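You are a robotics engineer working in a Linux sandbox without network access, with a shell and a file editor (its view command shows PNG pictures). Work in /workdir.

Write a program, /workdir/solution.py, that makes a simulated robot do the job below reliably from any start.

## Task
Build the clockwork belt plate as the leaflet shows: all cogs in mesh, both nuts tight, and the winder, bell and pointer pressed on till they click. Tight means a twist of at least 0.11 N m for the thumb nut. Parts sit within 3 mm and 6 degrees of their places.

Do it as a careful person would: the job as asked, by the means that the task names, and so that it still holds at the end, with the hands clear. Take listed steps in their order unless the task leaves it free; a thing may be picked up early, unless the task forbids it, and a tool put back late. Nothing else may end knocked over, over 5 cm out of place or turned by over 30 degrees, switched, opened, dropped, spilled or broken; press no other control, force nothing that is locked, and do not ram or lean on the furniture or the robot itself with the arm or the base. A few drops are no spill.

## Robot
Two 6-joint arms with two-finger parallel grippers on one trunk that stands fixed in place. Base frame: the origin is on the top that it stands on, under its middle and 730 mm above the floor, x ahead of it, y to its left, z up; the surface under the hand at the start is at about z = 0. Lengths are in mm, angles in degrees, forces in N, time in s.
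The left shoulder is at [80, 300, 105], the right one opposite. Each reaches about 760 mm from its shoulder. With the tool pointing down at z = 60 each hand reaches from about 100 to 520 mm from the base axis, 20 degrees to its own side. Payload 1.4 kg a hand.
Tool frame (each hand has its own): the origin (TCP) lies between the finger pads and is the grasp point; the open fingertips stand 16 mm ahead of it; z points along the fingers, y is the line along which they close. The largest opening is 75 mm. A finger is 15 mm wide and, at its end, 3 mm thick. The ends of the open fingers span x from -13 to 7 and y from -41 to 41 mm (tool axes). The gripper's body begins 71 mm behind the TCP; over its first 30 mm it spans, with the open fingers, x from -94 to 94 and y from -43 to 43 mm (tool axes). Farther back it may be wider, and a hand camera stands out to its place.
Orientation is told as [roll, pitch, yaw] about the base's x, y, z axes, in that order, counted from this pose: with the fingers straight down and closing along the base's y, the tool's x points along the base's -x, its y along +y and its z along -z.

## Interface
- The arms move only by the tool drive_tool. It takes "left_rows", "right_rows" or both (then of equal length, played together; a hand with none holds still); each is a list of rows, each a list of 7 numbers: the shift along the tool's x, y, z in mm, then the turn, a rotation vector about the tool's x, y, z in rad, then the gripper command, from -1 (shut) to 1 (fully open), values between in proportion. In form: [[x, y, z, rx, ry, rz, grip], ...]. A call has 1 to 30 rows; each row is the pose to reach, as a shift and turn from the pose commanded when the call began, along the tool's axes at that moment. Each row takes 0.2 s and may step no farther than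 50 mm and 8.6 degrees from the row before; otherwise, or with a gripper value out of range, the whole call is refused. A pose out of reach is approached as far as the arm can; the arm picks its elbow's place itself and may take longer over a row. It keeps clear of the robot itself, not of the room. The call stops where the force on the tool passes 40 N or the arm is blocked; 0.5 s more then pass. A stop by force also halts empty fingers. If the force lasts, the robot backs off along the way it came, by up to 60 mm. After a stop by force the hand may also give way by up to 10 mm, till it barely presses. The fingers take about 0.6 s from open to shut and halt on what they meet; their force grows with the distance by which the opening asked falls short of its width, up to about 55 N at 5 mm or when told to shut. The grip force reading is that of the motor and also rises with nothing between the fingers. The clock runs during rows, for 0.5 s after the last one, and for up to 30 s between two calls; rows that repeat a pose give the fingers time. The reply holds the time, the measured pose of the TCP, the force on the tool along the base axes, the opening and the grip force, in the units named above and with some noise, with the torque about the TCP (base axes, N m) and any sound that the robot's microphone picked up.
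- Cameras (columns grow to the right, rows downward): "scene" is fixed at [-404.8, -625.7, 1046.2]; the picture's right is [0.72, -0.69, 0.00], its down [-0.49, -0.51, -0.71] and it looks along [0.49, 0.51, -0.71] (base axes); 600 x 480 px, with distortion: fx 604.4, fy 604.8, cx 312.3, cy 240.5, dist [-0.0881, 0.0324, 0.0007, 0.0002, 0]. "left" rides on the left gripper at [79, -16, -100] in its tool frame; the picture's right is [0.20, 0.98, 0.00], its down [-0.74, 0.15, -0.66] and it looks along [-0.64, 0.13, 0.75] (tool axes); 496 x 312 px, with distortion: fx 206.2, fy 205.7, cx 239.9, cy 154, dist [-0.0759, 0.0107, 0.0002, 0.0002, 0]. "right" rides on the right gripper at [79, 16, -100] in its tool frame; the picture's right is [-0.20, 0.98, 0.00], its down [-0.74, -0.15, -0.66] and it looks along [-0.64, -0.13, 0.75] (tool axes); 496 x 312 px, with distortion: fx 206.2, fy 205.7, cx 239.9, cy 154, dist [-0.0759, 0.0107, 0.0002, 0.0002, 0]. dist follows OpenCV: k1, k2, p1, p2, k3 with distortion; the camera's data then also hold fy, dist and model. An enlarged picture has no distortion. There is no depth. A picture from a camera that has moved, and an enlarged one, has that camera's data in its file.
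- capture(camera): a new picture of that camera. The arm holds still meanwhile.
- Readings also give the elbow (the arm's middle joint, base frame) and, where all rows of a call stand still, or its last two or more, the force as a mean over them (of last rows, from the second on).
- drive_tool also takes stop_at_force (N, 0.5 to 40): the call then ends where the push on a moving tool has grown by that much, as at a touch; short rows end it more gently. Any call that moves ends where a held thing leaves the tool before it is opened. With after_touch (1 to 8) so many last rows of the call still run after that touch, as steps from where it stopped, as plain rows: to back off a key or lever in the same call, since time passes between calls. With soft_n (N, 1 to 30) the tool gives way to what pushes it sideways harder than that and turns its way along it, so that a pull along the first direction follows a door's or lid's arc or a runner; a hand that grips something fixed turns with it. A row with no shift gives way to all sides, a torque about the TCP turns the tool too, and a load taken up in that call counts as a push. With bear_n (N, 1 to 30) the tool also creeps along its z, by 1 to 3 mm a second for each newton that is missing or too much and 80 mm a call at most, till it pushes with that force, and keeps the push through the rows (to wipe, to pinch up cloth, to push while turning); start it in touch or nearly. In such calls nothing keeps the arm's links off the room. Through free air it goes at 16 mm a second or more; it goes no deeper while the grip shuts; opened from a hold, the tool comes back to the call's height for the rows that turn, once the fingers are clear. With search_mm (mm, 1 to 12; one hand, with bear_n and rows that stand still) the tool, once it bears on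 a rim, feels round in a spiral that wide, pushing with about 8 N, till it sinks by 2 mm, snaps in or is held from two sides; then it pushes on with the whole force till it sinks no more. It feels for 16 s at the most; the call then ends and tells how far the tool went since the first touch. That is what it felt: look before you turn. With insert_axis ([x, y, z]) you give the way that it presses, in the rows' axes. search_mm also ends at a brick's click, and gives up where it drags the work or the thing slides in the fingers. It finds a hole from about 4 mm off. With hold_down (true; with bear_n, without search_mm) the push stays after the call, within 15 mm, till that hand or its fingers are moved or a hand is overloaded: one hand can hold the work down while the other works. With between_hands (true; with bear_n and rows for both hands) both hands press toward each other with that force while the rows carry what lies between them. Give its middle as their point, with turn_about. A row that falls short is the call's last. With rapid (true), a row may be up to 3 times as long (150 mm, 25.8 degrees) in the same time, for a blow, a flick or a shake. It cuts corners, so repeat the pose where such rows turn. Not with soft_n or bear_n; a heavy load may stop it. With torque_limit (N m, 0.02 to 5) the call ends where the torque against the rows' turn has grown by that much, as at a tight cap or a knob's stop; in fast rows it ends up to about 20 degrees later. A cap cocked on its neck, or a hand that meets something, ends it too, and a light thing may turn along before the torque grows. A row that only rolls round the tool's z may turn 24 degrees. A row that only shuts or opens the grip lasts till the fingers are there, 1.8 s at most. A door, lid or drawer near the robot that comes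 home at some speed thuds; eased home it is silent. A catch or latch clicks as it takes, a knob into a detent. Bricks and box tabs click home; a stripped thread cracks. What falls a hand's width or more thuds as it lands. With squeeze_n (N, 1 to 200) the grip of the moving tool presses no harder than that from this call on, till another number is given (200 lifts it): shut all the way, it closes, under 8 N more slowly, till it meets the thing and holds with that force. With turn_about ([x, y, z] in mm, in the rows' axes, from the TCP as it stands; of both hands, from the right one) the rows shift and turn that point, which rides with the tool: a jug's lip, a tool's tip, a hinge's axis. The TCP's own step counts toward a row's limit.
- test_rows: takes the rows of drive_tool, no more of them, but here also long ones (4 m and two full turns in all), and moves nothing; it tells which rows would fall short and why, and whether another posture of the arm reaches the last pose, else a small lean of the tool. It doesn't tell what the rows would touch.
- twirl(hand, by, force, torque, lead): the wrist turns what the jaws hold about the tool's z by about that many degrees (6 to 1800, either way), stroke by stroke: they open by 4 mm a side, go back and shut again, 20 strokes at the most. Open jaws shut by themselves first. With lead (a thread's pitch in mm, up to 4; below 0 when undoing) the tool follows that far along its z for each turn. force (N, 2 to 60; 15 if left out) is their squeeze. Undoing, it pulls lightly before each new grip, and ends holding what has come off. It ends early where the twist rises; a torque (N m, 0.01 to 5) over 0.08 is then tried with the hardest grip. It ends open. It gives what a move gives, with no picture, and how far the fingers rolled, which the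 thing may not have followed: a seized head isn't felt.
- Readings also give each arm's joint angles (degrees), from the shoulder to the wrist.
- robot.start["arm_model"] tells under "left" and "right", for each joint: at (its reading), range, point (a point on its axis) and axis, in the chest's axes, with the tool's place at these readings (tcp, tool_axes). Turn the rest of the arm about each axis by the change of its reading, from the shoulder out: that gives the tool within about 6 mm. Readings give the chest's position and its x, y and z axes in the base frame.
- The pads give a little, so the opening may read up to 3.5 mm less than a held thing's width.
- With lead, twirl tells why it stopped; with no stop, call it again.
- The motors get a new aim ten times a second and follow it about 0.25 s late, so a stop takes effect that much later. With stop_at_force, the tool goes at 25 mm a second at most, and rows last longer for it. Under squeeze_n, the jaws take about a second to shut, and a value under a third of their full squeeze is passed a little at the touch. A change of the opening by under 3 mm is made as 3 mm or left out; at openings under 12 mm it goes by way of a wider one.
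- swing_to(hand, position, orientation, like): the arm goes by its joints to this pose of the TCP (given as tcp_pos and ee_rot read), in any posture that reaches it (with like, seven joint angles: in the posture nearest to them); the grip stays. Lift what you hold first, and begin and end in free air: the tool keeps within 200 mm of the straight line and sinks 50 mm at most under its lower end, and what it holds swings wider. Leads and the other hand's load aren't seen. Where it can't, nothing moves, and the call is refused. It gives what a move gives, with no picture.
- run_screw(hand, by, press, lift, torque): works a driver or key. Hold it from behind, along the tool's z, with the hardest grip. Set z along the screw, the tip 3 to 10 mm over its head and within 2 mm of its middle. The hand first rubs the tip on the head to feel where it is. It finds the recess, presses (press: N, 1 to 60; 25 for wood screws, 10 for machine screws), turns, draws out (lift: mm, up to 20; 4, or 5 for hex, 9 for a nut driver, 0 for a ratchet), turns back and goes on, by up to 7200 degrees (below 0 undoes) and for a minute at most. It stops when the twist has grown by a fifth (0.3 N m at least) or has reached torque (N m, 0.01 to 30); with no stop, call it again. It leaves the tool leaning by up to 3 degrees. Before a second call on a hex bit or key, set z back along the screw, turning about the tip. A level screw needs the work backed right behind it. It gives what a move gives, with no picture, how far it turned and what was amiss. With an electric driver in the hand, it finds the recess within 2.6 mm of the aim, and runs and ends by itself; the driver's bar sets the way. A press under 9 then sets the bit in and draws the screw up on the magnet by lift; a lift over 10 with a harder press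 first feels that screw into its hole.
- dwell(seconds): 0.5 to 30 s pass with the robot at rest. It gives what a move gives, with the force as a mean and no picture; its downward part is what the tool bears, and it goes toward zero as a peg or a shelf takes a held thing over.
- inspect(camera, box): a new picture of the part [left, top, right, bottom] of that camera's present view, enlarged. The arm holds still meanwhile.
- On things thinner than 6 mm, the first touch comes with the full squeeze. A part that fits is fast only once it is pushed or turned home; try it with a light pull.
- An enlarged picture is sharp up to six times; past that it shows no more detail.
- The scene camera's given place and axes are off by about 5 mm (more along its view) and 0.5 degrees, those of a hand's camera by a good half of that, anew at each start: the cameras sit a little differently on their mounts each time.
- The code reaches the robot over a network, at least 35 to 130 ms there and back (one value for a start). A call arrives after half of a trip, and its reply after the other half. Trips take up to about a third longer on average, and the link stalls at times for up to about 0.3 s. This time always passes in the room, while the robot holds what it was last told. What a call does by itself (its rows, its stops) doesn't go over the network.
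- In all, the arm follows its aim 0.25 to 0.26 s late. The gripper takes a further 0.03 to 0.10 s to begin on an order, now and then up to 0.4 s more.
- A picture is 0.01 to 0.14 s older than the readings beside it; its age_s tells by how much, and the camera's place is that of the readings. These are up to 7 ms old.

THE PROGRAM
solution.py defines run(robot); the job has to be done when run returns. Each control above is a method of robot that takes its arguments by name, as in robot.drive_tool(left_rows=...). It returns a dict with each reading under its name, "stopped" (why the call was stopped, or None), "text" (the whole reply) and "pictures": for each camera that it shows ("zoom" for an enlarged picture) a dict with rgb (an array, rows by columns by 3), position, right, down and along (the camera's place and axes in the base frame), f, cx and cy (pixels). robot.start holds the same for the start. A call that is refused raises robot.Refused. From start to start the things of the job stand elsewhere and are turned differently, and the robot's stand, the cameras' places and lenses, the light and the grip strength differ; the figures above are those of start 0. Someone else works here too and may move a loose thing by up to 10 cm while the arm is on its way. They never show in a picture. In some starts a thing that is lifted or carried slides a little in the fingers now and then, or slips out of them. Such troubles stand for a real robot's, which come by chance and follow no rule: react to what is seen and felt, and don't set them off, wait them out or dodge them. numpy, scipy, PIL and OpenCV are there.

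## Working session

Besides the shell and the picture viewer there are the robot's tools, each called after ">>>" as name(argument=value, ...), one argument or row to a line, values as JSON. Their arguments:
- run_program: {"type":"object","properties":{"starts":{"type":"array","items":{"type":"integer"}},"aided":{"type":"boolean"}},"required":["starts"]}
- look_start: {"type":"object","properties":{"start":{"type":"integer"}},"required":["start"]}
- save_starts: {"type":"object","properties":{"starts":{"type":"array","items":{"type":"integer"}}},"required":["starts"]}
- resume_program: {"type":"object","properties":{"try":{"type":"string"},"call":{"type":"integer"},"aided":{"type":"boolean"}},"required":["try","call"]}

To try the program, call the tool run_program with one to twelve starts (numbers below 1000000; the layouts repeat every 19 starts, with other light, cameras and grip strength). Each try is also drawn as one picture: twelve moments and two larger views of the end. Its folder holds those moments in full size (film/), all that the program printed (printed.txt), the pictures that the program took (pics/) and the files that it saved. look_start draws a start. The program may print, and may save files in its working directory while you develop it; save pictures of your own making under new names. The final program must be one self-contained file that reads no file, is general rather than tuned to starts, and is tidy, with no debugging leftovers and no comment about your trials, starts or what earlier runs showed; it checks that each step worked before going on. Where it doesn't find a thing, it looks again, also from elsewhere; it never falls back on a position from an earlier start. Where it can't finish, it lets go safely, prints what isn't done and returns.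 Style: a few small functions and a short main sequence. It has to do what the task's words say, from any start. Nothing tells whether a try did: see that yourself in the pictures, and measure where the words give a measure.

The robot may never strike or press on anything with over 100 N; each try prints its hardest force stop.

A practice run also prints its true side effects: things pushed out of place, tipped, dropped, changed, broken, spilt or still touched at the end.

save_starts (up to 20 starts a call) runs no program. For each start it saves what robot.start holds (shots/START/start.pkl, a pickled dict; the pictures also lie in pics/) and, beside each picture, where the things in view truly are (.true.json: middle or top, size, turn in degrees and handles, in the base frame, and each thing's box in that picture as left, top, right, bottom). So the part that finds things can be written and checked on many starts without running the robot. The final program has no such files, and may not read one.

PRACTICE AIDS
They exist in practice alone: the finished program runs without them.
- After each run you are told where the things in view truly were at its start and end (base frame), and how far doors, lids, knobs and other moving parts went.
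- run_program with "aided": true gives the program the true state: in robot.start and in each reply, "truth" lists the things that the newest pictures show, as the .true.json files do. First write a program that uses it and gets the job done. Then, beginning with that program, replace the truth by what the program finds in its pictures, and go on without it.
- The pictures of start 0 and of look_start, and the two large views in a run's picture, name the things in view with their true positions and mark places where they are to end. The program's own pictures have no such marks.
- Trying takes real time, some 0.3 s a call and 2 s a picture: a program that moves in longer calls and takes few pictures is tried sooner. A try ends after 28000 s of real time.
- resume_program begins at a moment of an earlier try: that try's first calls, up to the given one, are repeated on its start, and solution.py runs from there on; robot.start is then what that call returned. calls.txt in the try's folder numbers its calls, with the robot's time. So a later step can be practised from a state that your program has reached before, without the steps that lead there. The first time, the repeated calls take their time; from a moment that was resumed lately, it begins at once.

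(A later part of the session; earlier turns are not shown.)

```bash
cd /workdir; cat src/c_shape.py src/d_kit.py
```

```text
# ---------------------------------------------------------------- shapes

class Shape:
    """A thing's sharp edges and its round bodies, which have outlines and hide what is behind them."""

    def __init__(self, edges=(), bodies=()):
        self.edges = np.vstack([np.zeros((0, 6)), *edges])  # rows of point and direction
        self.bodies = list(bodies)  # (frame at the foot, lower radius, upper radius, height, smooth)

    def __add__(self, other):
        return Shape([self.edges, other.edges], self.bodies + other.bodies)

    def placed(self, T):
        return Shape([move_edges(T, self.edges)], [(T @ frame, *rest) for frame, *rest in self.bodies])

    def seen_from(self, eye):
        edges = [self.edges]
        for frame, r0, r1, height, smooth in self.bodies:
            x, y, z = apply(inv(frame), eye)
            sine = (r0 + (r1 - r0) * z / height) / (math.hypot(x, y) + 1e-9)
            if smooth and height > 2 and abs(sine) < 1:
                for a in math.atan2(y, x) + np.array([1, -1]) * math.acos(sine):
                    ends = [(r * math.cos(a), r * math.sin(a), h) for r, h in ((r0, 0), (r1, height))]
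                    edges.append(move_edges(frame, path(ends)))
        edges = np.vstack(edges)
        return edges[~self.hides(edges[:, :3], eye)]

    def hides(self, points, eye):
        hidden = np.zeros(len(points), bool)
        for frame, r0, r1, height, _ in self.bodies:
            start = apply(inv(frame), points)
            ray = apply(inv(frame), eye) - start
            ends = np.sort(([0.05, height - 0.05] - start[:, 2:]) / ray[:, 2:], axis=1).clip(0, 1)
            nearest = -(start * ray)[:, :2].sum(axis=1) / (ray[:, :2] ** 2).sum(axis=1)
            inside = start + nearest.clip(*ends.T)[:, None] * ray
            radius = r0 + (r1 - r0) * inside[:, 2] / height
            hidden |= (ends[:, 1] > ends[:, 0]) & (norm(inside[:, :2], axis=1) < radius - 0.05)
        return hidden


def move_edges(T, edges):
    return np.hstack([apply(T, edges[:, :3]), edges[:, 3:] @ T[:3, :3].T])


def path(corners, spacing=1.2):
    edges = []
    for a, b in itertools.pairwise(np.array(corners, float)):
        count = max(1, round(norm(b - a) / spacing))
        edges += [np.r_[a + (b - a) * (k + 0.5) / count, unit(b - a)] for k in range(count)]
    return np.array(edges)


def circle(radius, z):
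    a = np.linspace(0, 2 * np.pi, 12 + 4 * int(radius), endpoint=False)
    return np.column_stack([radius * np.cos(a), radius * np.sin(a), z + 0 * a, -np.sin(a), np.cos(a), 0 * a])


def body(r0, z0, r1, z1, smooth=True):
    return shift(z=z0), r0, r1, z1 - z0, smooth


def sleeve(radius, bottom, top, bore=None):
    rims = [circle(radius, bottom), circle(radius, top)] + ([circle(bore, top)] if bore else [])
    return Shape(rims, [body(radius, bottom, radius, top)])


def match_poses(view, plane, reach, shape, poses, grain=0.6):
    """Slides the shape along a plane's x and y, within reach; gives the best (score, pose) for each pose."""
    grain = max(grain, view.grain(plane[:3, 3]))
    eye, drawings = apply(inv(plane), view.eye), []
    for pose in poses:
        edges = move_edges(inv(plane) @ pose, shape.seen_from(apply(inv(pose), view.eye)))
        start, end = ((eye + (points - eye) * eye[2] / (eye[2] - points[:, 2:]))[:, :2] / grain
                      for points in (edges[:, :3], edges[:, :3] + 0.01 * edges[:, 3:]))
        drawings.append((start.round().astype(int), (unit(end - start) @ [1, 1j]) ** 2))
    steps = int(reach / grain)
    half = min(400, steps + max(abs(spots).max() for spots, _ in drawings) + 3)
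    size = cv2.getOptimalDFTSize(2 * half)
    field = fft.fft2(edge_directions(view, plane @ shift(-half * grain, -half * grain), grain, size))
    results = []
    for pose, (spots, directions) in zip(poses, drawings):
        template = np.zeros((size, size), np.complex64)
        np.add.at(template, tuple(spots.T[::-1] % size), directions / len(spots))
        scores = fft.ifft2(field * fft.fft2(template).conj()).real
        scores = scores[half - steps:half + steps + 1, half - steps:half + steps + 1]
        cell = np.array(np.unravel_index(scores.argmax(), scores.shape))[::-1]
        results.append((scores.max(), shift(*plane[:3, :2] @ (cell - steps) * grain) @ pose))
    return results


def facing(view, point):
    """The plane through a point that is square to the line of sight."""
    up = unit(view.eye - point)
    side = unit(np.cross(view.pose[:3, 1], up))
    plane = shift(*point)
    plane[:3, :3] = np.column_stack([side, np.cross(up, side), up])
    return plane


def edge_directions(view, plane, grain, size):
    """The view, laid flat on a plane, as complex numbers that hold twice the angle of its edges."""
    cells = np.dstack([*np.mgrid[:2 * size, :2 * size][::-1] - 0.5, np.zeros((2 * size, 2 * size))])
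    pixels = view.pixels(apply(plane, cells * grain / 2))
    image = cv2.resize(sample(view.smooth, pixels), (size, size), interpolation=cv2.INTER_AREA)
    shown = cv2.erode(sample(1 - view.covered, pixels[::2, ::2]), np.ones((5, 5)))
    slope = (cv2.Sobel(image, -1, 0, 1) - 1j * cv2.Sobel(image, -1, 1, 0)) / 8
    field = shown * (slope ** 2).sum(axis=2) / ((abs(slope) ** 2).sum(axis=2) + 0.25 ** 2)
    return cv2.GaussianBlur(np.dstack([field.real, field.imag]), (0, 0), 1.0) @ np.array([1, 1j], np.complex64)


def projected(view, shape, pose):
    """The edge points of a shape that the view shows, their pixels and the edges' normals there."""
    edges = move_edges(pose, shape.seen_from(apply(inv(pose), view.eye)))
    pixels = view.pixels(edges[:, :3])
    normals = unit(view.pixels(edges[:, :3] + 0.01 * edges[:, 3:]) - pixels)[:, ::-1] * [1, -1]
    shown = view.shows(pixels + 3 * normals) & view.shows(pixels - 3 * normals)
    for hides in view.screens:
        shown &= ~hides(apply(inv(view.pose), edges[:, :3]))
    return edges[shown, :3], pixels[shown], normals[shown]


def agreement(view, shape, pose):
    """For each edge point that is shown: 1 if the view has such an edge there, about 0 if not."""
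    _, pixels, normals = projected(view, shape, pose)
    if len(pixels) < 12:
        return np.zeros(1)
    steps = np.stack([normals, normals[:, ::-1] * [1, -1]], axis=1)
    slopes = sample(view.smooth, pixels[:, None] + steps) - sample(view.smooth, pixels[:, None] - steps)
    across, along = (slopes ** 2).sum(axis=2).T
    return (across - along) / (across + along + 0.5 ** 2)


def refine(view, shape, guess, doubt, reaches=(1.6, 1.0, 0.6, 0.5)):
    """Fits a pose to the view's edges; doubt is that of the guess, in shift and turn along the world's axes."""
    change, pose = np.zeros(6), guess
    for reach in reaches:
        points, pixels, normals = projected(view, shape, pose)
        if len(points) < 12:
            break
        grain = view.grain(points.mean(axis=0))
        window = max(1.5, reach / grain)
        offsets, strengths = view.edges(pixels, normals, round(window))
        across = np.column_stack([((view.pixels(points + 0.01 * axis) - pixels) * normals).sum(axis=1) / 0.01
                                  for axis in (X, Y, Z)])
        slopes = np.hstack([across, np.radians(np.cross(points - pose[:3, 3], across))])
        wanted, prior = offsets + slopes @ change, np.diag(1 / np.square(doubt))
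        trust = np.minimum(strengths / 0.5, 1) ** 2 * (grain / (0.06 + grain / 5)) ** 2 * min(1, 30 / len(points))
        for _ in range(4):
            weights = trust / (1 + ((wanted - slopes @ change) / (0.5 * window)) ** 2) ** 2
            change = np.linalg.solve(slopes.T * weights @ slopes + prior, slopes.T * weights @ wanted)
        pose = at(turn(change[3:], 1) @ guess, guess[:3, 3] + change[:3])
    return pose
# ---------------------------------------------------------------- the kit

# Places on the plate are told from its middle, with x away from the robot and z from the table.
BOARD_TOP, PLATE_TOP, WASHER_TOP, BAR_TOP = 9.0, 19.5, 19.8, 52.5
BOARD_MIDDLE, BOARD_HALF = np.array([52.0, 0.5]), np.array([165.0, 430.0])
FIXTURES = [(75, -247, 5, 19)] + [(137 + x, y, 6, 19) for x in (-13, 13) for y in (-56, 56)]  # x, y, radius, top
PINS = {"left post": (31, 86.5, 63.0), "right post": (31, -65.5, 63.0),
        "back left": (31, 49.5, 52.9), "back middle": (31, 4, 52.9), "back right": (31, -29, 52.9),
        "front left": (-14.26, 54.21, 48.0), "front middle": (-13.82, -36.95, 48.0),
        "front right": (-18.05, -77.21, 48.0)}
BAR_MIDDLE = 10.5
CAPS = "winder", "bell", "pointer"


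@dataclass
class Hold:
    """Where the fingers may take a part."""
    width: float
    height: float  # over its foot: of the fingertips if it stands, of the pads' middle if it lies
    yaws: tuple = tuple(range(0, 360, 15))


@dataclass(eq=False)
class Part:
    name: str
    kind: str
    shape: Shape
    radius: float
    height: float
    hold: Hold
    pin: str
    seat: float  # height of its foot once it is fitted
    period: float = 0  # the turn after which it looks alike; 0 if it is round
    yaw_step: float = 360
    lying_holds: tuple = ()
    pose: np.ndarray = None  # while it is loose and its place is known
    yaw: float = None  # on the plate, once it is on its pin
    fast: bool = False  # it was felt or heard to go home
    fitted: bool = False  # and was seen there, too
    unseen: int = 0  # looks in a row that did not show it on its pin
    setbacks: int = 0

    @property
    def on_pin(self):
        return self.yaw is not None

    def home(self, yaw):
        """Its pose on the plate."""
        x, y, _ = PINS[self.pin]
        return shift(x, BAR_MIDDLE if self.kind == "bar" else y, self.seat) @ turn(Z, yaw)

    @property
    def drop(self):
        """How far it goes down its pin."""
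        return PINS[self.pin][2] - self.seat


def plate_shape():
    shape = Shape()
    for name, (x, y, top) in PINS.items():
        pin = Shape([circle(1.82, top), circle(2.98, top - 1.37)], [body(2.98, WASHER_TOP, 2.98, top - 1.37)])
        if "post" not in name:
            pin += Shape([circle(8.04, WASHER_TOP)])
        shape += pin.placed(shift(x, y))
    for x, y in (-43.0, 92.48), (-46.96, 0.39), (-44.99, -91.58), (43.05, -93.52):
        shape += Shape([circle(2.02, 19.7)]).placed(shift(x, y))
    return shape


def wheel(teeth, top):
    pitch = 1.25 * teeth
    root = pitch - 3.05
    flank = np.array([(root + 0.3, 1.38 + 0.017 * teeth, top), (pitch - 0.3, 1.2 + 0.017 * teeth, top),
                      (pitch + 2.15, 0.5, top)])
    gap = move_edges(turn(Z, 180 / teeth), path([(root, -1.2, top), (root, 1.2, top)]))
    tooth = np.vstack([path(flank, 1.6), path(flank * [1, -1, 1], 1.6), path([flank[2], flank[2] * [1, -1, 1]]), gap])
    return Shape([move_edges(turn(Z, 360 * k / teeth), tooth) for k in range(teeth)],
                 [body(root, top - 6, root, top, smooth=False)])


def cog(name, wheels, height, pin, seat=WASHER_TOP):
    """A cog from its wheels that show from above, each as (teeth, top), the largest first."""
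    teeth, deck = wheels[0][0], wheels[-1][1]
    shape = sum((wheel(*w) for w in wheels), sleeve(8, deck, height - 0.15, 3.12))
    return Part(name, "cog", shape, 1.25 * teeth + 2.2, height, Hold(16, deck + 1.5), pin, seat, 360 / teeth, 90 / teeth)


def spacer(name, kind, height, grip_height, pin, seat):
    shape = Shape([circle(7, 0.4), circle(7, height - 0.4), circle(3.15, height - 1)], [body(7, 0.4, 7, height - 1)])
    return Part(name, kind, shape, 7, height, Hold(14, grip_height), pin, seat)


def bridge_bar():
    shape = Shape([path([(9, 88, 5), (9, -88, 5), (-9, -88, 5), (-9, 88, 5), (9, 88, 5)], 2.5)])
    for x, y, _ in PINS.values():
        if x > 0:
            shape += Shape([circle(3.6, 5)]).placed(shift(y=y - BAR_MIDDLE))
    for y in range(-80, 81, 10):
        shape += Shape([], [body(8.9, 0, 8.9, 5, smooth=False)]).placed(shift(y=y))
    return Part("bridge bar", "bar", shape, 88, 5, Hold(18, -2.5, (90, 270)), "left post", BAR_TOP - 5, 360, 1.5)


def thumb_nut(pin):
    return Part("thumb nut", "nut", sleeve(11.7, 3.7, 13, 3.25), 12, 13, Hold(23.5, 3.5), pin, BAR_TOP)


def pointer():
    tail = [path([(7, 2.55 * s, 2.3), (19.5, 0.3 * s, 2.3)]) for s in (1, -1)]
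    shape = sleeve(7, 0, 10.2) + Shape([circle(5.1, 13), *tail], [body(7, 10.2, 5.1, 13)])
    hold = Hold(14, 3.5, (0, 15, 30, 150, 165, 180, 195, 210, 330, 345))  # the tail shows between the fingers
    return Part("red pointer", "pointer", shape, 21, 13, hold, "front right", 38.0, 360, 12)


def bell():
    shape = Shape([circle(16.9, 0), circle(14, 14)], [body(16.9, 0, 16.9, 9), body(16.9, 9, 14, 14, smooth=False)])
    return Part("silver bell", "bell", shape, 17, 18, Hold(34, 1.5), "front middle", 38.0)


def winder():
    wing = sleeve(9.7, -2, 2, 4.42) + Shape([circle(4.42, -2)])
    shape = sum((wing.placed(shift(0, y, 22.8) @ turn(Y, 90)) for y in (-10.05, 10.05)), sleeve(6, 0, 10.9))
    return Part("butterfly winder", "winder", shape, 33, 33, Hold(39.5, 19, (0, 180)), "front left", 38.0, 360, 7,
                (Hold(39.5, 22.8, (0, 180)), Hold(12, 3.5, tuple(range(0, 360, 9)))))


def leaflet():
    """The parts, in the order of the leaflet's steps."""
    return [spacer("cream collar", "collar", 10, 2, "back middle", WASHER_TOP),
            cog("large gold cog", [(24, 6)], 18, "front left"),
            cog("copper double cog", [(20, 16)], 26, "back left"),
            cog("gold double cog", [(16, 6), (10, 16)], 26, "back right"),
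            cog("middle silver cog", [(16, 6)], 16, "back middle", WASHER_TOP + 10),
            cog("single copper cog", [(20, 6)], 18, "front middle"),
            cog("small silver cog", [(12, 6)], 18, "front right"),
            spacer("black pillar", "pillar", 28, 19, "left post", PLATE_TOP),
            spacer("black pillar", "pillar", 28, 19, "right post", PLATE_TOP),
            bridge_bar(), thumb_nut("left post"), thumb_nut("right post"), winder(), bell(), pointer()]
```

```bash
cd /workdir; cat src/e_arm.py src/f_find.py
```

```text
# ---------------------------------------------------------------- arms

FRICTION = np.array([0.5, 0.85, 0.8, 0.62, 0.75, 0.7])  # how far each joint trails its aim, at first guess
NOT_WORTH_IT = np.array([0.08, 0.1, 0.1, 0.15, 0.2, 0.3])  # no joint turns back for less
RUN_UP = np.array([0.7, 0, 0, 0, 1.5, 1.2])  # keeps the joints sliding that a descent leaves at rest
STIFFNESS = np.array([80, 80, 80, 10, 10, 10.0])  # of the joints, in N m a radian
CRUISE = 115.0
FINGERTIP = np.array([7.0, 0, 16])
# A finger, from its root to its tip: the tool's z, the x of its back and its thickness.
FINGER = np.array([(-70, -94, 32), (-55, -94, 30), (-40, -62, 22), (-22, -43, 12), (-11.2, -32, 7.6), (16, -5, 2.8)])


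def finger_at(z):
    return np.interp(z, FINGER[:, 0], FINGER[:, 1]), np.interp(z, FINGER[:, 0], FINGER[:, 2])


def finger_outline(opening):
    edges = np.vstack([path([(7, 2.97, 15), (7, 7.64, -11.2), (7, 12, -22)]),
                       path([(7, 0.9, 15.7), (7, 1.5, 16), (7, 2.1, 16), (7, 2.7, 15.6)], 0.15)])
    edges[:, 1] += opening / 2
    return Shape([edges, edges * [1, -1, 1, 1, -1, 1]])


def behind_fingers(points, mount, opening):
    """Which points, given in the camera's frame, the gripper hides."""
    along = np.geomspace(0.01, 0.8, 40)[:, None, None]
    x, y, z = apply(mount, points * (1 - along * 130 / np.maximum(norm(points, axis=1, keepdims=True), 130))).T
    far = apply(mount, unit(points) * np.linspace(60, 150, 40)[:, None, None]).T
    nearer = np.linspace(60, 150, 40) < norm(points, axis=1, keepdims=True)
    x, y, z = (np.hstack([a, np.where(nearer, b, 99)]) for a, b in zip((x, y, z), far))
    back, thickness = finger_at(z)
    side = abs(y) - opening / 2
    return ((x < 7.4) & (x > back) & (z < 16.4) & (((side > -0.4) & (side < thickness + 0.4)) | (z < -58))).any(axis=1)


class Arm:
    """One arm. Its poses are true ones: the readings, corrected by what its camera has seen."""

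    def __init__(self, robot, hand):
        self.robot, self.hand, self.opening, self.clicks = robot, hand, 75.0, 0
        self.note(robot.start)
        self.rest, self.trail = np.r_[-135, self.q[1:]], np.array([-FRICTION, FRICTION])
        self.lens = inv(tool_reading(robot.start, hand)) @ camera_pose(robot.start["pictures"][hand])
        self.plate_sightings, self.finger_sightings = [], []
        self.grip = None  # the pose of what it holds, in the tool's frame
        self.set_errors(np.zeros(15))
        self.sync()

    def note(self, reply):
        self.reply, self.q = reply, inverse(self.hand, tool_reading(reply, self.hand))
        self.clicks += bool(re.search("heard:.*(snap|click)", reply.get("text", "")))

    def set_errors(self, errors):
        self.errors, self.offsets = errors, errors[:6]
        self.stand = shift(*errors[6:8]) @ turn(Z, errors[8])
        self.mount = self.lens @ from_vector(errors[9:])

    def pose_at(self, q):
        return self.stand @ forward(self.hand, q + self.offsets)

    def joints_for(self, pose):
        return inverse(self.hand, inv(self.stand) @ pose) - self.offsets

    @property
    def pose(self):
        return self.pose_at(self.q)

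    @property
    def width(self):
        return self.reply[self.hand + "_grip_width"]

    @property
    def parked(self):
        return abs(self.goal - self.rest).max() < 5

    def fit_errors(self):
        """Finds the joints' and the camera's errors from where the plate and the fingers were seen."""
        def misfit(errors):
            self.set_errors(errors)
            gaps = [to_vector(inv(self.pose_at(q)) @ camera @ inv(self.mount)) / [0.7, 0.7, 0.7, 0.25, 0.25, 0.3]
                    for q, camera in self.plate_sightings]
            gaps += [(apply(self.mount, tip) - FINGERTIP) / 0.4 for tip in self.finger_sightings]
            return np.concatenate([*gaps, errors / [2, 2, 2, 2, 2, 2, 10, 10, 0.7, 3, 3, 3, 0.3, 0.3, 0.3]])
        self.set_errors(least_squares(misfit, self.errors, loss="soft_l1").x)

    def sync(self):
        """Makes the present pose the commanded one, as after a call that moved it by its own rule."""
        T = forward(self.hand, self.q)
        angles = Rotation.from_matrix((T @ DOWN)[:3, :3]).as_euler("xyz", degrees=True)
        self.aim = self.goal = self.command = self.q
        self.note(self.robot.swing_to(hand=self.hand, position=T[:3, 3].tolist(), orientation=angles.tolist()))

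    def rows(self, aims):
        start = inv(forward(self.hand, self.command))
        steps = [to_vector(start @ forward(self.hand, aim)) for aim in aims]
        return {self.hand + "_rows": [np.r_[step[:3], np.radians(step[3:]), self.opening / 37.5 - 1].tolist()
                                      for step in steps]}

    def strain(self, q, force):
        """How far the soft joints have to aim ahead for the fingertips to push with this force."""
        tips = [apply(self.pose_at(q + step), 8 * Z) for step in np.vstack([np.zeros(6), 0.01 * np.eye(6)])]
        return (np.array(tips[1:]) - tips[0]) @ force / 10 * math.degrees(1) ** 2 / STIFFNESS

    def send(self, aims, push=0.0, **options):
        """Drives through these joint aims, a row each, bearing down with a push."""
        self.aim, pushes = aims[-1], np.broadcast_to(push, len(aims))
        commands = [aim + self.strain(aim, -Z * push) if push else aim for aim, push in zip(aims, pushes)]
        for first in range(0, len(aims), 30):
            self.note(self.robot.drive_tool(**self.rows(commands[first:first + 30]), **options))
            self.command = commands[first:first + 30][-1]
            if self.reply["stopped"] or "out of reach" in self.reply["text"]:
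                reason = self.reply["stopped"] or "out of reach"
                self.sync()
                raise Stopped(f"the {self.hand} arm stopped: {reason}")

    def move(self, route, speed=35.0, spin=7.5, rest=1, free=True, **options):
        """Takes the joints through a route, aiming ahead by their friction; speed and spin are those of a row."""
        aims, run, rapid = [self.aim], np.zeros(6), spin > 8
        for goal in route:
            lead, run = aims[-1] - self.goal, goal - self.goal
            moving = (run * lead > 0) | (abs(run) > NOT_WORTH_IT)
            turning = moving & ((run * lead <= 0) | (abs(lead) < FRICTION / 4))
            lead = np.where(turning, np.where(run > 0, self.trail[1], self.trail[0]), lead)
            start, self.goal = self.goal + lead, np.where(moving, goal, self.goal)
            count = row_count(self.hand, start, self.goal + lead, speed, spin)
            aims += list(np.linspace(start, self.goal + lead, 1 + count)[int(rapid or not turning.any()):])
        self.send(aims[1:] + aims[-1:] * rest, rapid=rapid, **options)
        if free:
            for side, sliding in enumerate((run < -0.5, run > 0.5)):
                self.trail[side] += 0.3 * sliding * np.clip(self.aim - self.q - self.trail[side], -0.5, 0.5)

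    def slide(self, pose, speed=5.0, rest=1):
        """Goes straight to a pose close by."""
        start = self.pose_at(self.goal)
        step = to_vector(inv(start) @ pose)
        count = 1 + int(norm(step) / 12)
        self.move([self.joints_for(start @ from_vector(step * (k + 1) / count)) for k in range(count)], speed, rest=rest, free=False)

    def lift(self, height, speed=12.0):
        self.slide(shift(z=height) @ self.pose_at(self.goal), speed, rest=0)

    def approach(self, goal, rise=14.0, points=(FINGERTIP,), tolerance=1.0, tries=4):
        """Comes down to a pose with a run-up, again and again till these points of the tool are in place."""
        q = self.joints_for(goal)
        start = self.joints_for(shift(z=rise) @ goal) - RUN_UP
        for _ in range(tries):
            self.move([start, q], speed=7)
            gaps = apply(self.pose, np.array(points)) - apply(goal, np.array(points))
            if norm(gaps * [1, 1, 0.4], axis=1).max() < tolerance:
                return

    def raised(self, pose, height=CRUISE):
        """The pose at that height at least, leaning outwards as far as the arm needs it to."""
        position = np.r_[pose[:2, 3], max(height, pose[2, 3])]
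        hinge = np.cross(unit((position - arm_base(self.hand)) * [1, 1, 0]), Z)
        options = [self.joints_for(at(turn(hinge, lean) @ pose, position)) for lean in range(0, 61, 3)]
        return max(options, key=lambda q: min(slack(q), 3))

    def travel(self, q):
        """Goes up, across and down to these joint angles."""
        start, end = self.raised(self.pose_at(self.goal)), self.raised(self.pose_at(q))
        across = [self.raised(self.pose_at(between), CRUISE - 3) for between in np.linspace(start, end, 4)[1:-1]]
        self.move([start, *across, end, q])

    def park(self):
        if not self.parked:
            start = self.raised(self.pose_at(self.goal))
            self.move([start, np.r_[min(start[0], 20), self.rest[1:]], self.rest], speed=42, rest=0)

    def set_opening(self, opening, **options):
        self.opening = min(75.0, opening)
        self.send([self.aim] * 2, **options)

    def look(self, points, grain=0.25):
        """A view of the points by the hand's camera, with pixels about that wide."""
        time.sleep(0.2)
        camera = self.pose @ self.mount
        depth = apply(inv(camera), points)[:, 2].mean()
        zoom = np.clip(depth / grain / self.robot.start["pictures"][self.hand]["f"], 1, 6)
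        view = photograph(self.robot, self.hand, camera, points, zoom)
        view.screens.append(functools.partial(behind_fingers, mount=self.mount, opening=self.width))
        return view


def row_count(hand, start, end, speed, spin):
    poses = [forward(hand, q) for q in np.linspace(start, end, 5)]
    steps = np.array([to_vector(inv(a) @ b) for a, b in itertools.pairwise(poses)])
    return max(1, math.ceil(4 * max(norm(steps[:, :3], axis=1).max() / speed, norm(steps[:, 3:], axis=1).max() / spin)))
# ---------------------------------------------------------------- finding things

SURE = 0.5  # the share of its edges that a thing has to show
ON_ITS_SIDE = shift(-14, 0, 8.4) @ turn(Y, 102)  # how the winder lies


def ground(bench, points):
    """The height of the table, the board, the plate or the leaflet under each point."""
    local = apply(inv(bench.board), points)[..., :2]
    height = np.where((abs(local - BOARD_MIDDLE) < BOARD_HALF).all(axis=-1), BOARD_TOP, 0)
    height = np.where((abs(apply(inv(bench.plate), points)[..., :2]) < [56, 105]).all(axis=-1), PLATE_TOP, height)
    return np.maximum(height, np.where(abs(local[..., 1]) < 215, (local[..., 0] - 226) / 0.79, 0))


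def grid(low, high, pitch):
    """The middles of cells no wider than pitch that fill a rectangle."""
    counts = np.ceil((np.array(high) - low) / pitch).astype(int)
    return [np.r_[low + (np.array(cell) + 0.5) * (np.array(high) - low) / counts, 0] for cell in np.ndindex(*counts)]


def corners(low, high):
    return np.array(list(itertools.product(*zip(low, high))), float)


def best_matches(matches, count):
    return [pose for _, pose in sorted(matches, key=lambda match: -match[0])[:count]]


def find_plate(view, shape, guesses, reach, yaws, doubt):
    """The plate's pose near one of the guesses, and the share of its edges that is seen."""
    matches = []
    for guess in guesses:
        plane = guess @ shift(z=30) if reach > 15 else facing(view, apply(guess, 30 * Z))
        matches += match_poses(view, plane, reach, shape, [guess @ turn(Z, yaw) for yaw in yaws], 0.7)
    if reach > 15:
        return find_plate(view, shape, best_matches(matches, 2), 8, np.arange(-2, 2.1, 0.5), doubt)
    pose = refine(view, shape, best_matches(matches, 1)[0], doubt, (2.5, 2, 1.5, 1, 0.7, 0.6))
    return pose, agreement(view, shape, pose).mean()


def resting_poses(part, bench, spot, reach):
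    """The ways a part may rest near a spot: flat, or across the board's edge."""
    offset = apply(inv(bench.board), spot)[:2] - BOARD_MIDDLE
    rests = [shift(z=19.0 if part.kind == "bar" else min(BOARD_TOP, ground(bench, spot)))]
    for axis in 0, 1:
        if part.kind != "bar" and abs(abs(offset[axis]) - BOARD_HALF[axis]) < reach + 10:
            hinge = np.cross(Z, bench.board[:3, axis]) * np.sign(offset[axis])
            rests += [shift(z=5) @ turn(hinge, angle) for angle in ((-28, 28) if part.kind == "winder" else (12, 21))]
    yaws = np.arange(0, part.period or 1, part.yaw_step)
    if part.kind == "bar":
        yaws = heading(bench.board) + np.arange(-6, 7, part.yaw_step)
    posture = ON_ITS_SIDE if part.kind == "winder" else np.eye(4)
    return [shift(*spot[:2]) @ rest @ turn(Z, yaw) @ posture for rest in rests for yaw in yaws]


def has_colour(view, part, pose):
    """Tells the three small round parts apart, which have the same outline from above."""
    if part.kind not in ("collar", "pillar", "pointer"):
        return True
    axis = np.linspace(0.1, 1, 6) * part.height
    points = np.vstack([circle(5.2, z)[:, :3] for z in axis])
    red, green, blue = np.median(sample(view.rgb, view.pixels(apply(pose, points))[None])[0], axis=0) + 5
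    if red > 1.7 * green and red > 1.7 * blue and red > 60:
        return part.kind == "pointer"
    return green > 50 if part.kind == "collar" else green < 100 and part.kind == "pillar"


def best_fit(view, part, poses, doubt):
    """Refines the poses and gives the one that shows most of the part's edges, with that share."""
    best = None, 0.0
    for pose in poses:
        if part.name == "gold double cog":  # its two wheels line up only twice in a turn
            pose = refine(view, part.shape, pose, doubt)
            pose = max((pose @ turn(Z, k * part.period) for k in range(8)),
                       key=lambda T: agreement(view, part.shape, T).mean())
        pose = refine(view, part.shape, pose, doubt)
        share = agreement(view, part.shape, pose).mean()
        if share > best[1]:
            best = pose, share
    return best


def grounded(view, part, bench, pose):
    """Slides a part along the line of sight till it rests on what is under it."""
    if part.kind == "bar":
        return pose
    posture = ON_ITS_SIDE if part.kind == "winder" else np.eye(4)
    for _ in range(2):
        base = pose @ inv(posture)
        height = min(BOARD_TOP, ground(bench, base[:3, 3])) if tilt(base) < 7 else BOARD_TOP / 2
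        ray = base[:3, 3] - view.eye
        pose = shift(*ray * (height - base[2, 3]) / ray[2]) @ pose
    return pose


def find_part(view, part, bench, spots, reach, doubt):
    """The pose of a loose part within reach of one of the spots, and the share of its edges that is seen."""
    matches = []
    for spot in spots:
        poses = resting_poses(part, bench, spot, reach)
        middle = np.r_[spot[:2], poses[0][2, 3] + min(part.height / 2, 8)]
        if view.shows(view.pixels(middle + corners([-reach, -reach, 0], [reach, reach, 0]) * 0.7)).any():
            found = match_poses(view, shift(*middle), reach, part.shape, poses)
            matches += sorted(found, key=lambda match: -match[0])[:1 if reach > 15 else 3]
    poses = best_matches(matches, 8)
    if reach > 15:
        return find_part(view, part, bench, [centre(part, pose) for pose in poses], 12, doubt)
    poses = [grounded(view, part, bench, pose) for pose in poses if ground(bench, pose[:3, 3]) <= PLATE_TOP]
    return best_fit(view, part, [pose for pose in poses if has_colour(view, part, pose)], doubt)


def centre(part, pose):
    return apply(pose, Z * (part.height / 2 if part.kind == "winder" else 0))


def cover(view, shape, pose):
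    """Takes a thing that is known out of the search."""
    outline = cv2.convexHull(view.pixels(apply(pose, shape.edges[:, :3])).astype(np.int32))
    cv2.fillConvexPoly(view.covered, outline, 1)
    cv2.polylines(view.covered, [outline], True, 1, 3)


def find_held(view, part, expected, doubt=(3, 3, 3, 4, 4, 15), pitch_axis=None):
    """The pose of a part that is close to where it is expected, and the share of its edges that is seen."""
    yaws = np.arange(-2, 2) * part.yaw_step if part.kind in ("cog", "bar") else [0]
    poses = [expected @ turn(Z, yaw) for yaw in yaws]
    if pitch_axis is not None:
        poses = [at(turn(pitch_axis, pitch) @ pose, pose[:3, 3]) for pose in poses for pitch in (-9, 0, 9)]
    plane = facing(view, apply(expected, part.height / 2 * Z))
    return best_fit(view, part, best_matches(match_poses(view, plane, 8, part.shape, poses, 0.4), 3), doubt)
```

```bash
cd /workdir; cat src/g_bench.py src/h_plan.py
```

```text
# ---------------------------------------------------------------- the bench

SEARCH_AREA = np.array([-290, -400]), np.array([235, 400])  # round the plate


class Bench:
    """The arms, the plate and the parts, as far as they are known."""

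    def __init__(self, robot):
        self.robot, self.parts = robot, leaflet()
        self.scene = camera_pose(robot.start["pictures"]["scene"])
        self.plate = self.board = None  # the board's things are told from the plate's first pose
        self.missed = []  # (name, spot) for each part that a close look did not find
        self.arms = [Arm(robot, hand) for hand in SIDE]

    def landmarks(self):
        """The plate's shape with the parts that are on it; of a cog only the hub, as it may turn."""
        shape = plate_shape()
        for part in self.parts:
            if part.fitted:
                edges = part.shape.edges
                edges = edges[norm(edges[:, :2], axis=1) < 8.1] if part.kind == "cog" else edges
                shape += Shape([edges], solids(part)).placed(part.home(part.yaw))
        return shape

    def columns(self, without):
        """Upright cylinders (x, y, radius, top) round everything but one part."""
        rows = [(*apply(self.board, np.array([x, y, 0]))[:2], radius, top) for x, y, radius, top in FIXTURES]
        bodies = plate_shape().placed(self.plate).bodies
        for part in self.parts:
            pose = self.plate @ part.home(part.yaw) if part.on_pin else part.pose
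            if part is not without and pose is not None:
                bodies += Shape([], solids(part)).placed(pose).bodies
        for frame, r0, r1, height, _ in bodies:
            middle, level, radius = apply(frame, height / 2 * Z), abs(frame[2, 2]), max(r0, r1)
            slant = math.sqrt(max(0, 1 - level ** 2))
            rows.append((*middle[:2], radius + slant * height / 2, middle[2] + level * height / 2 + slant * radius))
        return np.array(rows)


def solids(part):
    """A part's bodies, those of a cog with their teeth."""
    teeth = 5.2 * (part.kind == "cog")
    return [(frame, r0 + teeth * (not smooth), r1 + teeth * (not smooth), height, smooth)
            for frame, r0, r1, height, smooth in part.shape.bodies]


def scene_view(bench, frame, low, high, zoom):
    return photograph(bench.robot, "scene", bench.scene, apply(frame, corners([*low, 0], [*high, 50])), zoom)


def survey(bench):
    """Finds the plate and the loose parts with the scene camera, the arms swung aside."""
    for arm in bench.arms:
        arm.park()
    shape, doubt = bench.landmarks(), [10, 10, 10, 0.5, 0.5, 3]
    if bench.plate is None:
        view = scene_view(bench, np.eye(4), [160, -440], [460, 440], 3)
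        guesses = [shift(*spot) for spot in grid([220, -330], [400, 330], 95)]
        seen, _ = find_plate(view, shape, guesses, 50, range(-12, 13, 2), doubt)
        view = scene_view(bench, levelled(seen), *SEARCH_AREA, 5)
        seen, share = find_plate(view, shape, [levelled(seen)], 30, [-2, 0, 2], doubt)
        if share < SURE - 0.15:
            raise Trouble("the plate is not found")
        bench.plate = bench.board = levelled(seen)
        bench.scene = view.pose = bench.plate @ inv(seen) @ view.pose
    else:
        view = scene_view(bench, bench.board, *SEARCH_AREA, 5)
        follow_plate(bench, view, shape)
    cover(view, shape, bench.plate)
    search(bench, view, [part for part in bench.parts if not part.on_pin],
           [apply(bench.board, spot) for spot in grid(*SEARCH_AREA, 90)], bench.missed)


def follow_plate(bench, view, shape):
    """Finds the plate anew if it has been moved; the arms then have to learn their errors again."""
    doubt = [10, 10, 0.5, 0.1, 0.1, 3]
    if find_plate(view, shape, [bench.plate], 10, [-2, 0, 2], doubt)[1] < SURE - 0.15:
        guesses = [bench.plate @ shift(*spot) for spot in grid([-130, -130], [130, 130], 90)]
        seen, share = find_plate(view, shape, guesses, 50, range(-30, 31, 2), doubt)
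        if share > SURE - 0.1:
            bench.plate = levelled(seen)
            for arm in bench.arms:
                arm.plate_sightings.clear()


def search(bench, view, parts, spots, missed=()):
    """Looks for the parts in a view, those with most edges first, and notes where they are."""
    waiting, doubt = sorted(parts, key=lambda part: -len(part.shape.edges)), [3, 3, 1, 3, 3, 10]
    while waiting:
        part = waiting.pop(0)
        pose, share = (None, 0) if part.pose is None else find_part(view, part, bench, [centre(part, part.pose)], 12, doubt)
        if share < SURE + 0.1:
            pose, share = find_part(view, part, bench, spots, 48, doubt)
        if share < SURE:
            continue
        options = [(share, part, pose)]
        for twin in waiting:  # a double cog looks much like the single one of its size
            if twin.kind == "cog" == part.kind and twin.radius == part.radius:
                twin_pose, twin_share = find_part(view, twin, bench, [centre(part, pose)], 14, doubt)
                options.append((twin_share, twin, twin_pose))
        _, found, pose = max(options, key=lambda option: option[0])
        cover(view, found.shape, pose)
        if any(name == found.name and norm(spot - pose[:3, 3]) < 12 for name, spot in missed):
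            waiting.insert(0, part)
            continue
        found.pose = pose
        if found is not part:
            waiting[waiting.index(found)] = part


def sight_plate(bench, arm, reaches=(7, 30), held=None):
    """A view by the hand's camera and the plate's pose in it."""
    shape = bench.landmarks()
    view = arm.look(apply(bench.plate, shape.edges[:, :3]), 0.33)
    if held:
        load = Shape([], solids(held)).placed(inv(arm.mount) @ arm.grip)
        view.screens.append(lambda points: load.hides(points, np.zeros(3)))
    for reach in reaches:
        yaws, doubt = (range(-8, 9, 2), [10, 10, 10, 4, 4, 4]) if reach > 15 else ([0], [3, 3, 3, 0.5, 0.5, 0.7])
        pose, share = find_plate(view, shape, [bench.plate], reach, yaws, doubt)
        if share > SURE - 0.1:
            return view, pose
    raise Trouble("the plate is not seen")


def sight_fingers(arm):
    shape = finger_outline(arm.width)
    view = arm.look(apply(arm.pose, shape.edges[:, :3]), 0.18)
    view.screens.clear()
    (_, pose), = match_poses(view, facing(view, apply(arm.pose, FINGERTIP)), 9, shape, [arm.pose], 0.4)
    pose = refine(view, shape, pose, [4, 4, 4, 0.2, 0.2, 0.2], (1.6, 1, 0.6, 0.4, 0.3))
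    if agreement(view, shape, pose).mean() > SURE:
        arm.finger_sightings.append(apply(inv(view.pose) @ pose, FINGERTIP))


def calibrate(bench, arm):
    """Looks at the plate and at the fingers from several postures, to learn the arm's errors."""
    offset = (bench.plate[:3, 3] + [15, 0, 0] - arm_base(arm.hand)) * [1, 1, 0]
    bearing = math.degrees(math.atan2(offset[1], offset[0]))
    spot = shift(*arm_base(arm.hand)[:2], CRUISE - 10) @ turn(Z, bearing) @ shift(min(norm(offset), 430))
    arm.opening = 56.0
    for x, y, yaw, lean in (-30, 0, 0, 8), (0, -20, 50, 5), (0, 20, -50, 5), (10, 0, 15, 30), (-60, 0, -15, 0):
        q = arm.raised(spot @ shift(x, y) @ turn(Y, -lean) @ turn(Z, yaw) @ DOWN, 0)
        arm.move([q]) if arm.plate_sightings else arm.travel(q)
        with contextlib.suppress(Trouble):
            view, seen = sight_plate(bench, arm, [20 if arm.plate_sightings else 50])
            arm.plate_sightings.append((arm.q, bench.plate @ inv(seen) @ view.pose))
        if len(arm.finger_sightings) < 3:
            sight_fingers(arm)
        arm.fit_errors()
    if len(arm.plate_sightings) < 3:
        arm.plate_sightings.clear()
        raise Trouble(f"the {arm.hand} camera does not find the plate")


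def take_over(bench, arm):
    """Clears the bench for this arm."""
    for other in bench.arms:
        if other is not arm:
            other.park()
    if not arm.plate_sightings:
        calibrate(bench, arm)
# ---------------------------------------------------------------- planning

SIGHT = unit(FINGERTIP - [79, 0, -100])  # from the hand's camera to the fingertips
SPARE = 6.0  # between each open finger and the part that it comes down to
TIP_CORNERS = np.array([(-5, 0, 16), (7, 0, 16.0)])


@functools.cache
def hand_points(opening):
    """Points on the fingers, the gripper's body and the camera, in the tool's frame."""
    points = []
    for z in 16, 12, 8, 4, 0, -5, -11, -16, -22, -30, -40, -55, -70:
        back, thickness = finger_at(z)
        points += [(x, side * (opening / 2 + y), z) for x in np.linspace(back, 7, 3 + int((7 - back) / (7 - z / 5)))
                   for y in (0, thickness) for side in (1, -1)]
    points += itertools.product((-94, -50, -10, 30), (-45, 0, 45), (-71, -110, -170))
    points += itertools.product((64, 94), (-30, 0, 30), (-86, -114))
    return np.array(points, float)


def clearance(bench, columns, pose, opening):
    """The room that the hand has to spare at this pose, at most 6 mm; below 0 it may touch something."""
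    local = hand_points(round(opening))
    points, lever = apply(pose, local), norm(local[:, [0, 2]] - [0, 16], axis=1)
    floor = points[:, 2] - 0.035 * np.maximum(lever - 8, 0)
    if (floor < ground(bench, points)).any():
        return -1.0
    near = columns[norm(columns[:, :2] - pose[:2, 3], axis=1) < 200 + columns[:, 2]]
    gaps = norm(points[:, None, :2] - near[:, :2], axis=2) - near[:, 2] - 1.5 - 0.03 * lever[:, None]
    return np.where(floor[:, None] > near[:, 3] + 0.6, 6, gaps).min(initial=6)


def effort(bench, arm, columns, pose, rise, opening):
    """How awkward it is to come down to this pose from that much higher; infinite if it can't be done."""
    q = arm.joints_for(pose)
    room = slack(q)
    room = min(room, slack(arm.joints_for(shift(z=rise) @ pose))) if room > 3 else room
    spare = clearance(bench, columns, pose, opening) if room > 3 else -1
    if spare < 0:
        return math.inf
    grazing = max(0, math.degrees(math.acos(-pose[2, :3] @ SIGHT)) - 34)  # a flat view tells depth badly
    return 0.04 * abs(q[5]) + 0.05 * abs(q[4] - 90) + max(0, 8 - room) + 1.5 * (6 - spare) + (grazing / 14) ** 2


@functools.cache
def hand_at(height, yaw, lean):
    """The tool's pose in a part's frame, with its lower fingertip corner at that height."""
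    pose = turn(Z, yaw) @ turn(Y, -lean) @ DOWN @ shift(z=-11)
    return shift(z=height - apply(pose, TIP_CORNERS)[:, 2].min()) @ pose


def astride(bench, grasp, point, width):
    """The tool, turned like this, with its fingertips as far down past a point as the ground lets them; or None."""
    up = unit(grasp[2, :3] * [1, 0, 1])
    grasp = at(grasp, point) @ shift(-1 + 5.5 * np.clip(up[0] / 0.3, -1, 1), 0, -16)
    tips = apply(grasp, corners([-5, -width / 2 - SPARE - 3, 16], [7, width / 2 + SPARE + 3, 16]))
    depth = min(7, (tips[:, 2] - ground(bench, tips) - 0.1).min() / (grasp[2, :3] @ up))
    return grasp @ shift(*-depth * up) if depth > 1.8 else None


def grasps(bench, part, pose):
    """Ways to hold a part that is at this pose, as (cost, the tool's pose, the width held)."""
    lying, chance = tilt(pose) > 60, np.random.default_rng(part.setbacks)
    leans = (0, 8, 16, 24, 32, -8, -16)
    if lying:
        leans = [s * lean for lean in (45, 51, 57, 60, 63, 66, 72, 80, 90, 102, 115, 130) for s in (1, -1)]
    for hold in part.lying_holds if lying else [part.hold]:
        for yaw, lean in itertools.product(hold.yaws, leans):
            grasp, cost = pose @ hand_at(hold.height, yaw, lean), 0.1 * abs(lean) + 6 * (part.kind == "nut" and lean != 0)
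            if grasp[2, 2] > -0.68 or lying and abs(grasp[2, 1]) > 0.45:
                continue
            if lying:
                grasp, cost = astride(bench, grasp, apply(pose, hold.height * Z), hold.width), 10 * abs(grasp[2, 1])
            if grasp is not None:  # after a setback other ways come first
                yield cost + chance.uniform(0, min(6, 3 * part.setbacks)), grasp, hold.width


class Errand:
    """A part that is to be taken to any one of some poses, coming down to it from that much higher."""

    def __init__(self, bench, part, targets, rise):
        self.bench, self.part, self.targets, self.rise = bench, part, targets, rise
        self.columns, self.known = bench.columns(part), {}

    def target(self, arm, grip, width):
        """The easiest target for the part if it is held like this: (effort, pose)."""
        key = arm.hand, width, *grip.round(2).flat
            costs = [effort(self.bench, arm, self.columns, target @ inv(grip), self.rise, width + 7)
                     for target in self.targets]
            self.known[key] = min(costs), self.targets[int(np.argmin(costs))]

    def grasp(self, arm, pose):
        """The easiest way to take the part from this pose: (effort in all, the tool's pose, the width held)."""
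        options = [(cost + effort(self.bench, arm, self.columns, grasp, 22, width + 2 * SPARE), grasp, width)
                   for cost, grasp, width in grasps(self.bench, self.part, pose)]
        best = math.inf, None, None
        for cost, grasp, width in sorted(options, key=lambda option: option[0])[:60]:
            if cost < best[0]:
                cost += self.target(arm, inv(grasp) @ pose, width)[0]
                best = min(best, (cost, grasp, width), key=lambda option: option[0])
        return best

    def best_arm(self, pose):
        """The arm for which it is easiest: (effort, arm)."""
        return min(((self.grasp(arm, pose)[0] + 4 * arm.parked, arm) for arm in self.bench.arms),
                   key=lambda option: option[0])


def mounting(bench, part):
    """The errand of putting a part on its pin; the winder is turned its way only once it is there."""
    yaws = {"bar": [0], "pointer": [-90]}.get(part.kind, range(0, 360, 15))
    return Errand(bench, part, [bench.plate @ part.home(yaw) for yaw in yaws], part.drop + 17)


def free_places(bench, part):
    """For each free spot on the board, the nearest to the robot first, the poses in which a part may lie there."""
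    columns, posture = bench.columns(part), ON_ITS_SIDE if part.kind == "winder" else np.eye(4)
    spots = [apply(bench.board, spot) + BOARD_TOP * Z for spot in grid([-85, -330], [130, 330], 30)]
    spots = [spot for spot in spots
             if (norm(columns[:, :2] - spot[:2], axis=1) - columns[:, 2]).min() > part.radius + 14
             and (ground(bench, spot + circle(part.radius + 12, 0)[:, :3]) == BOARD_TOP).all()]
    return [[shift(*spot) @ turn(Z, yaw) @ posture for yaw in range(0, 360, 15)]
            for spot in sorted(spots, key=lambda spot: norm((spot - [270, 0, 0]) * [1, 0.5, 0]))[:30]]


def plan_relay(bench, part):
    """An arm and an errand that bring a part to a place from which one of the arms can mount it."""
    onward, options = mounting(bench, part), []
    for targets in free_places(bench, part):
        costs = [onward.best_arm(target)[0] for target in (targets[::2] if part.period == 360 else targets[:1])]
        if min(costs) < math.inf:
            targets = targets[::2] if part.period == 360 else targets
            errand = Errand(bench, part, [target for target, cost in zip(targets, itertools.cycle(costs))
                                          if cost < min(costs) + 4], 22)
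            cost, arm = errand.best_arm(part.pose)
            if cost < math.inf:
                options.append((cost + min(costs), arm, errand))
        if len(options) > 3:
            break
    if not options:
        bench.missed.append((part.name, part.pose[:3, 3]))
        part.pose = None
        raise Trouble(f"there is no way to bring the {part.name} within reach")
    return min(options, key=lambda option: option[0])[1:]
```

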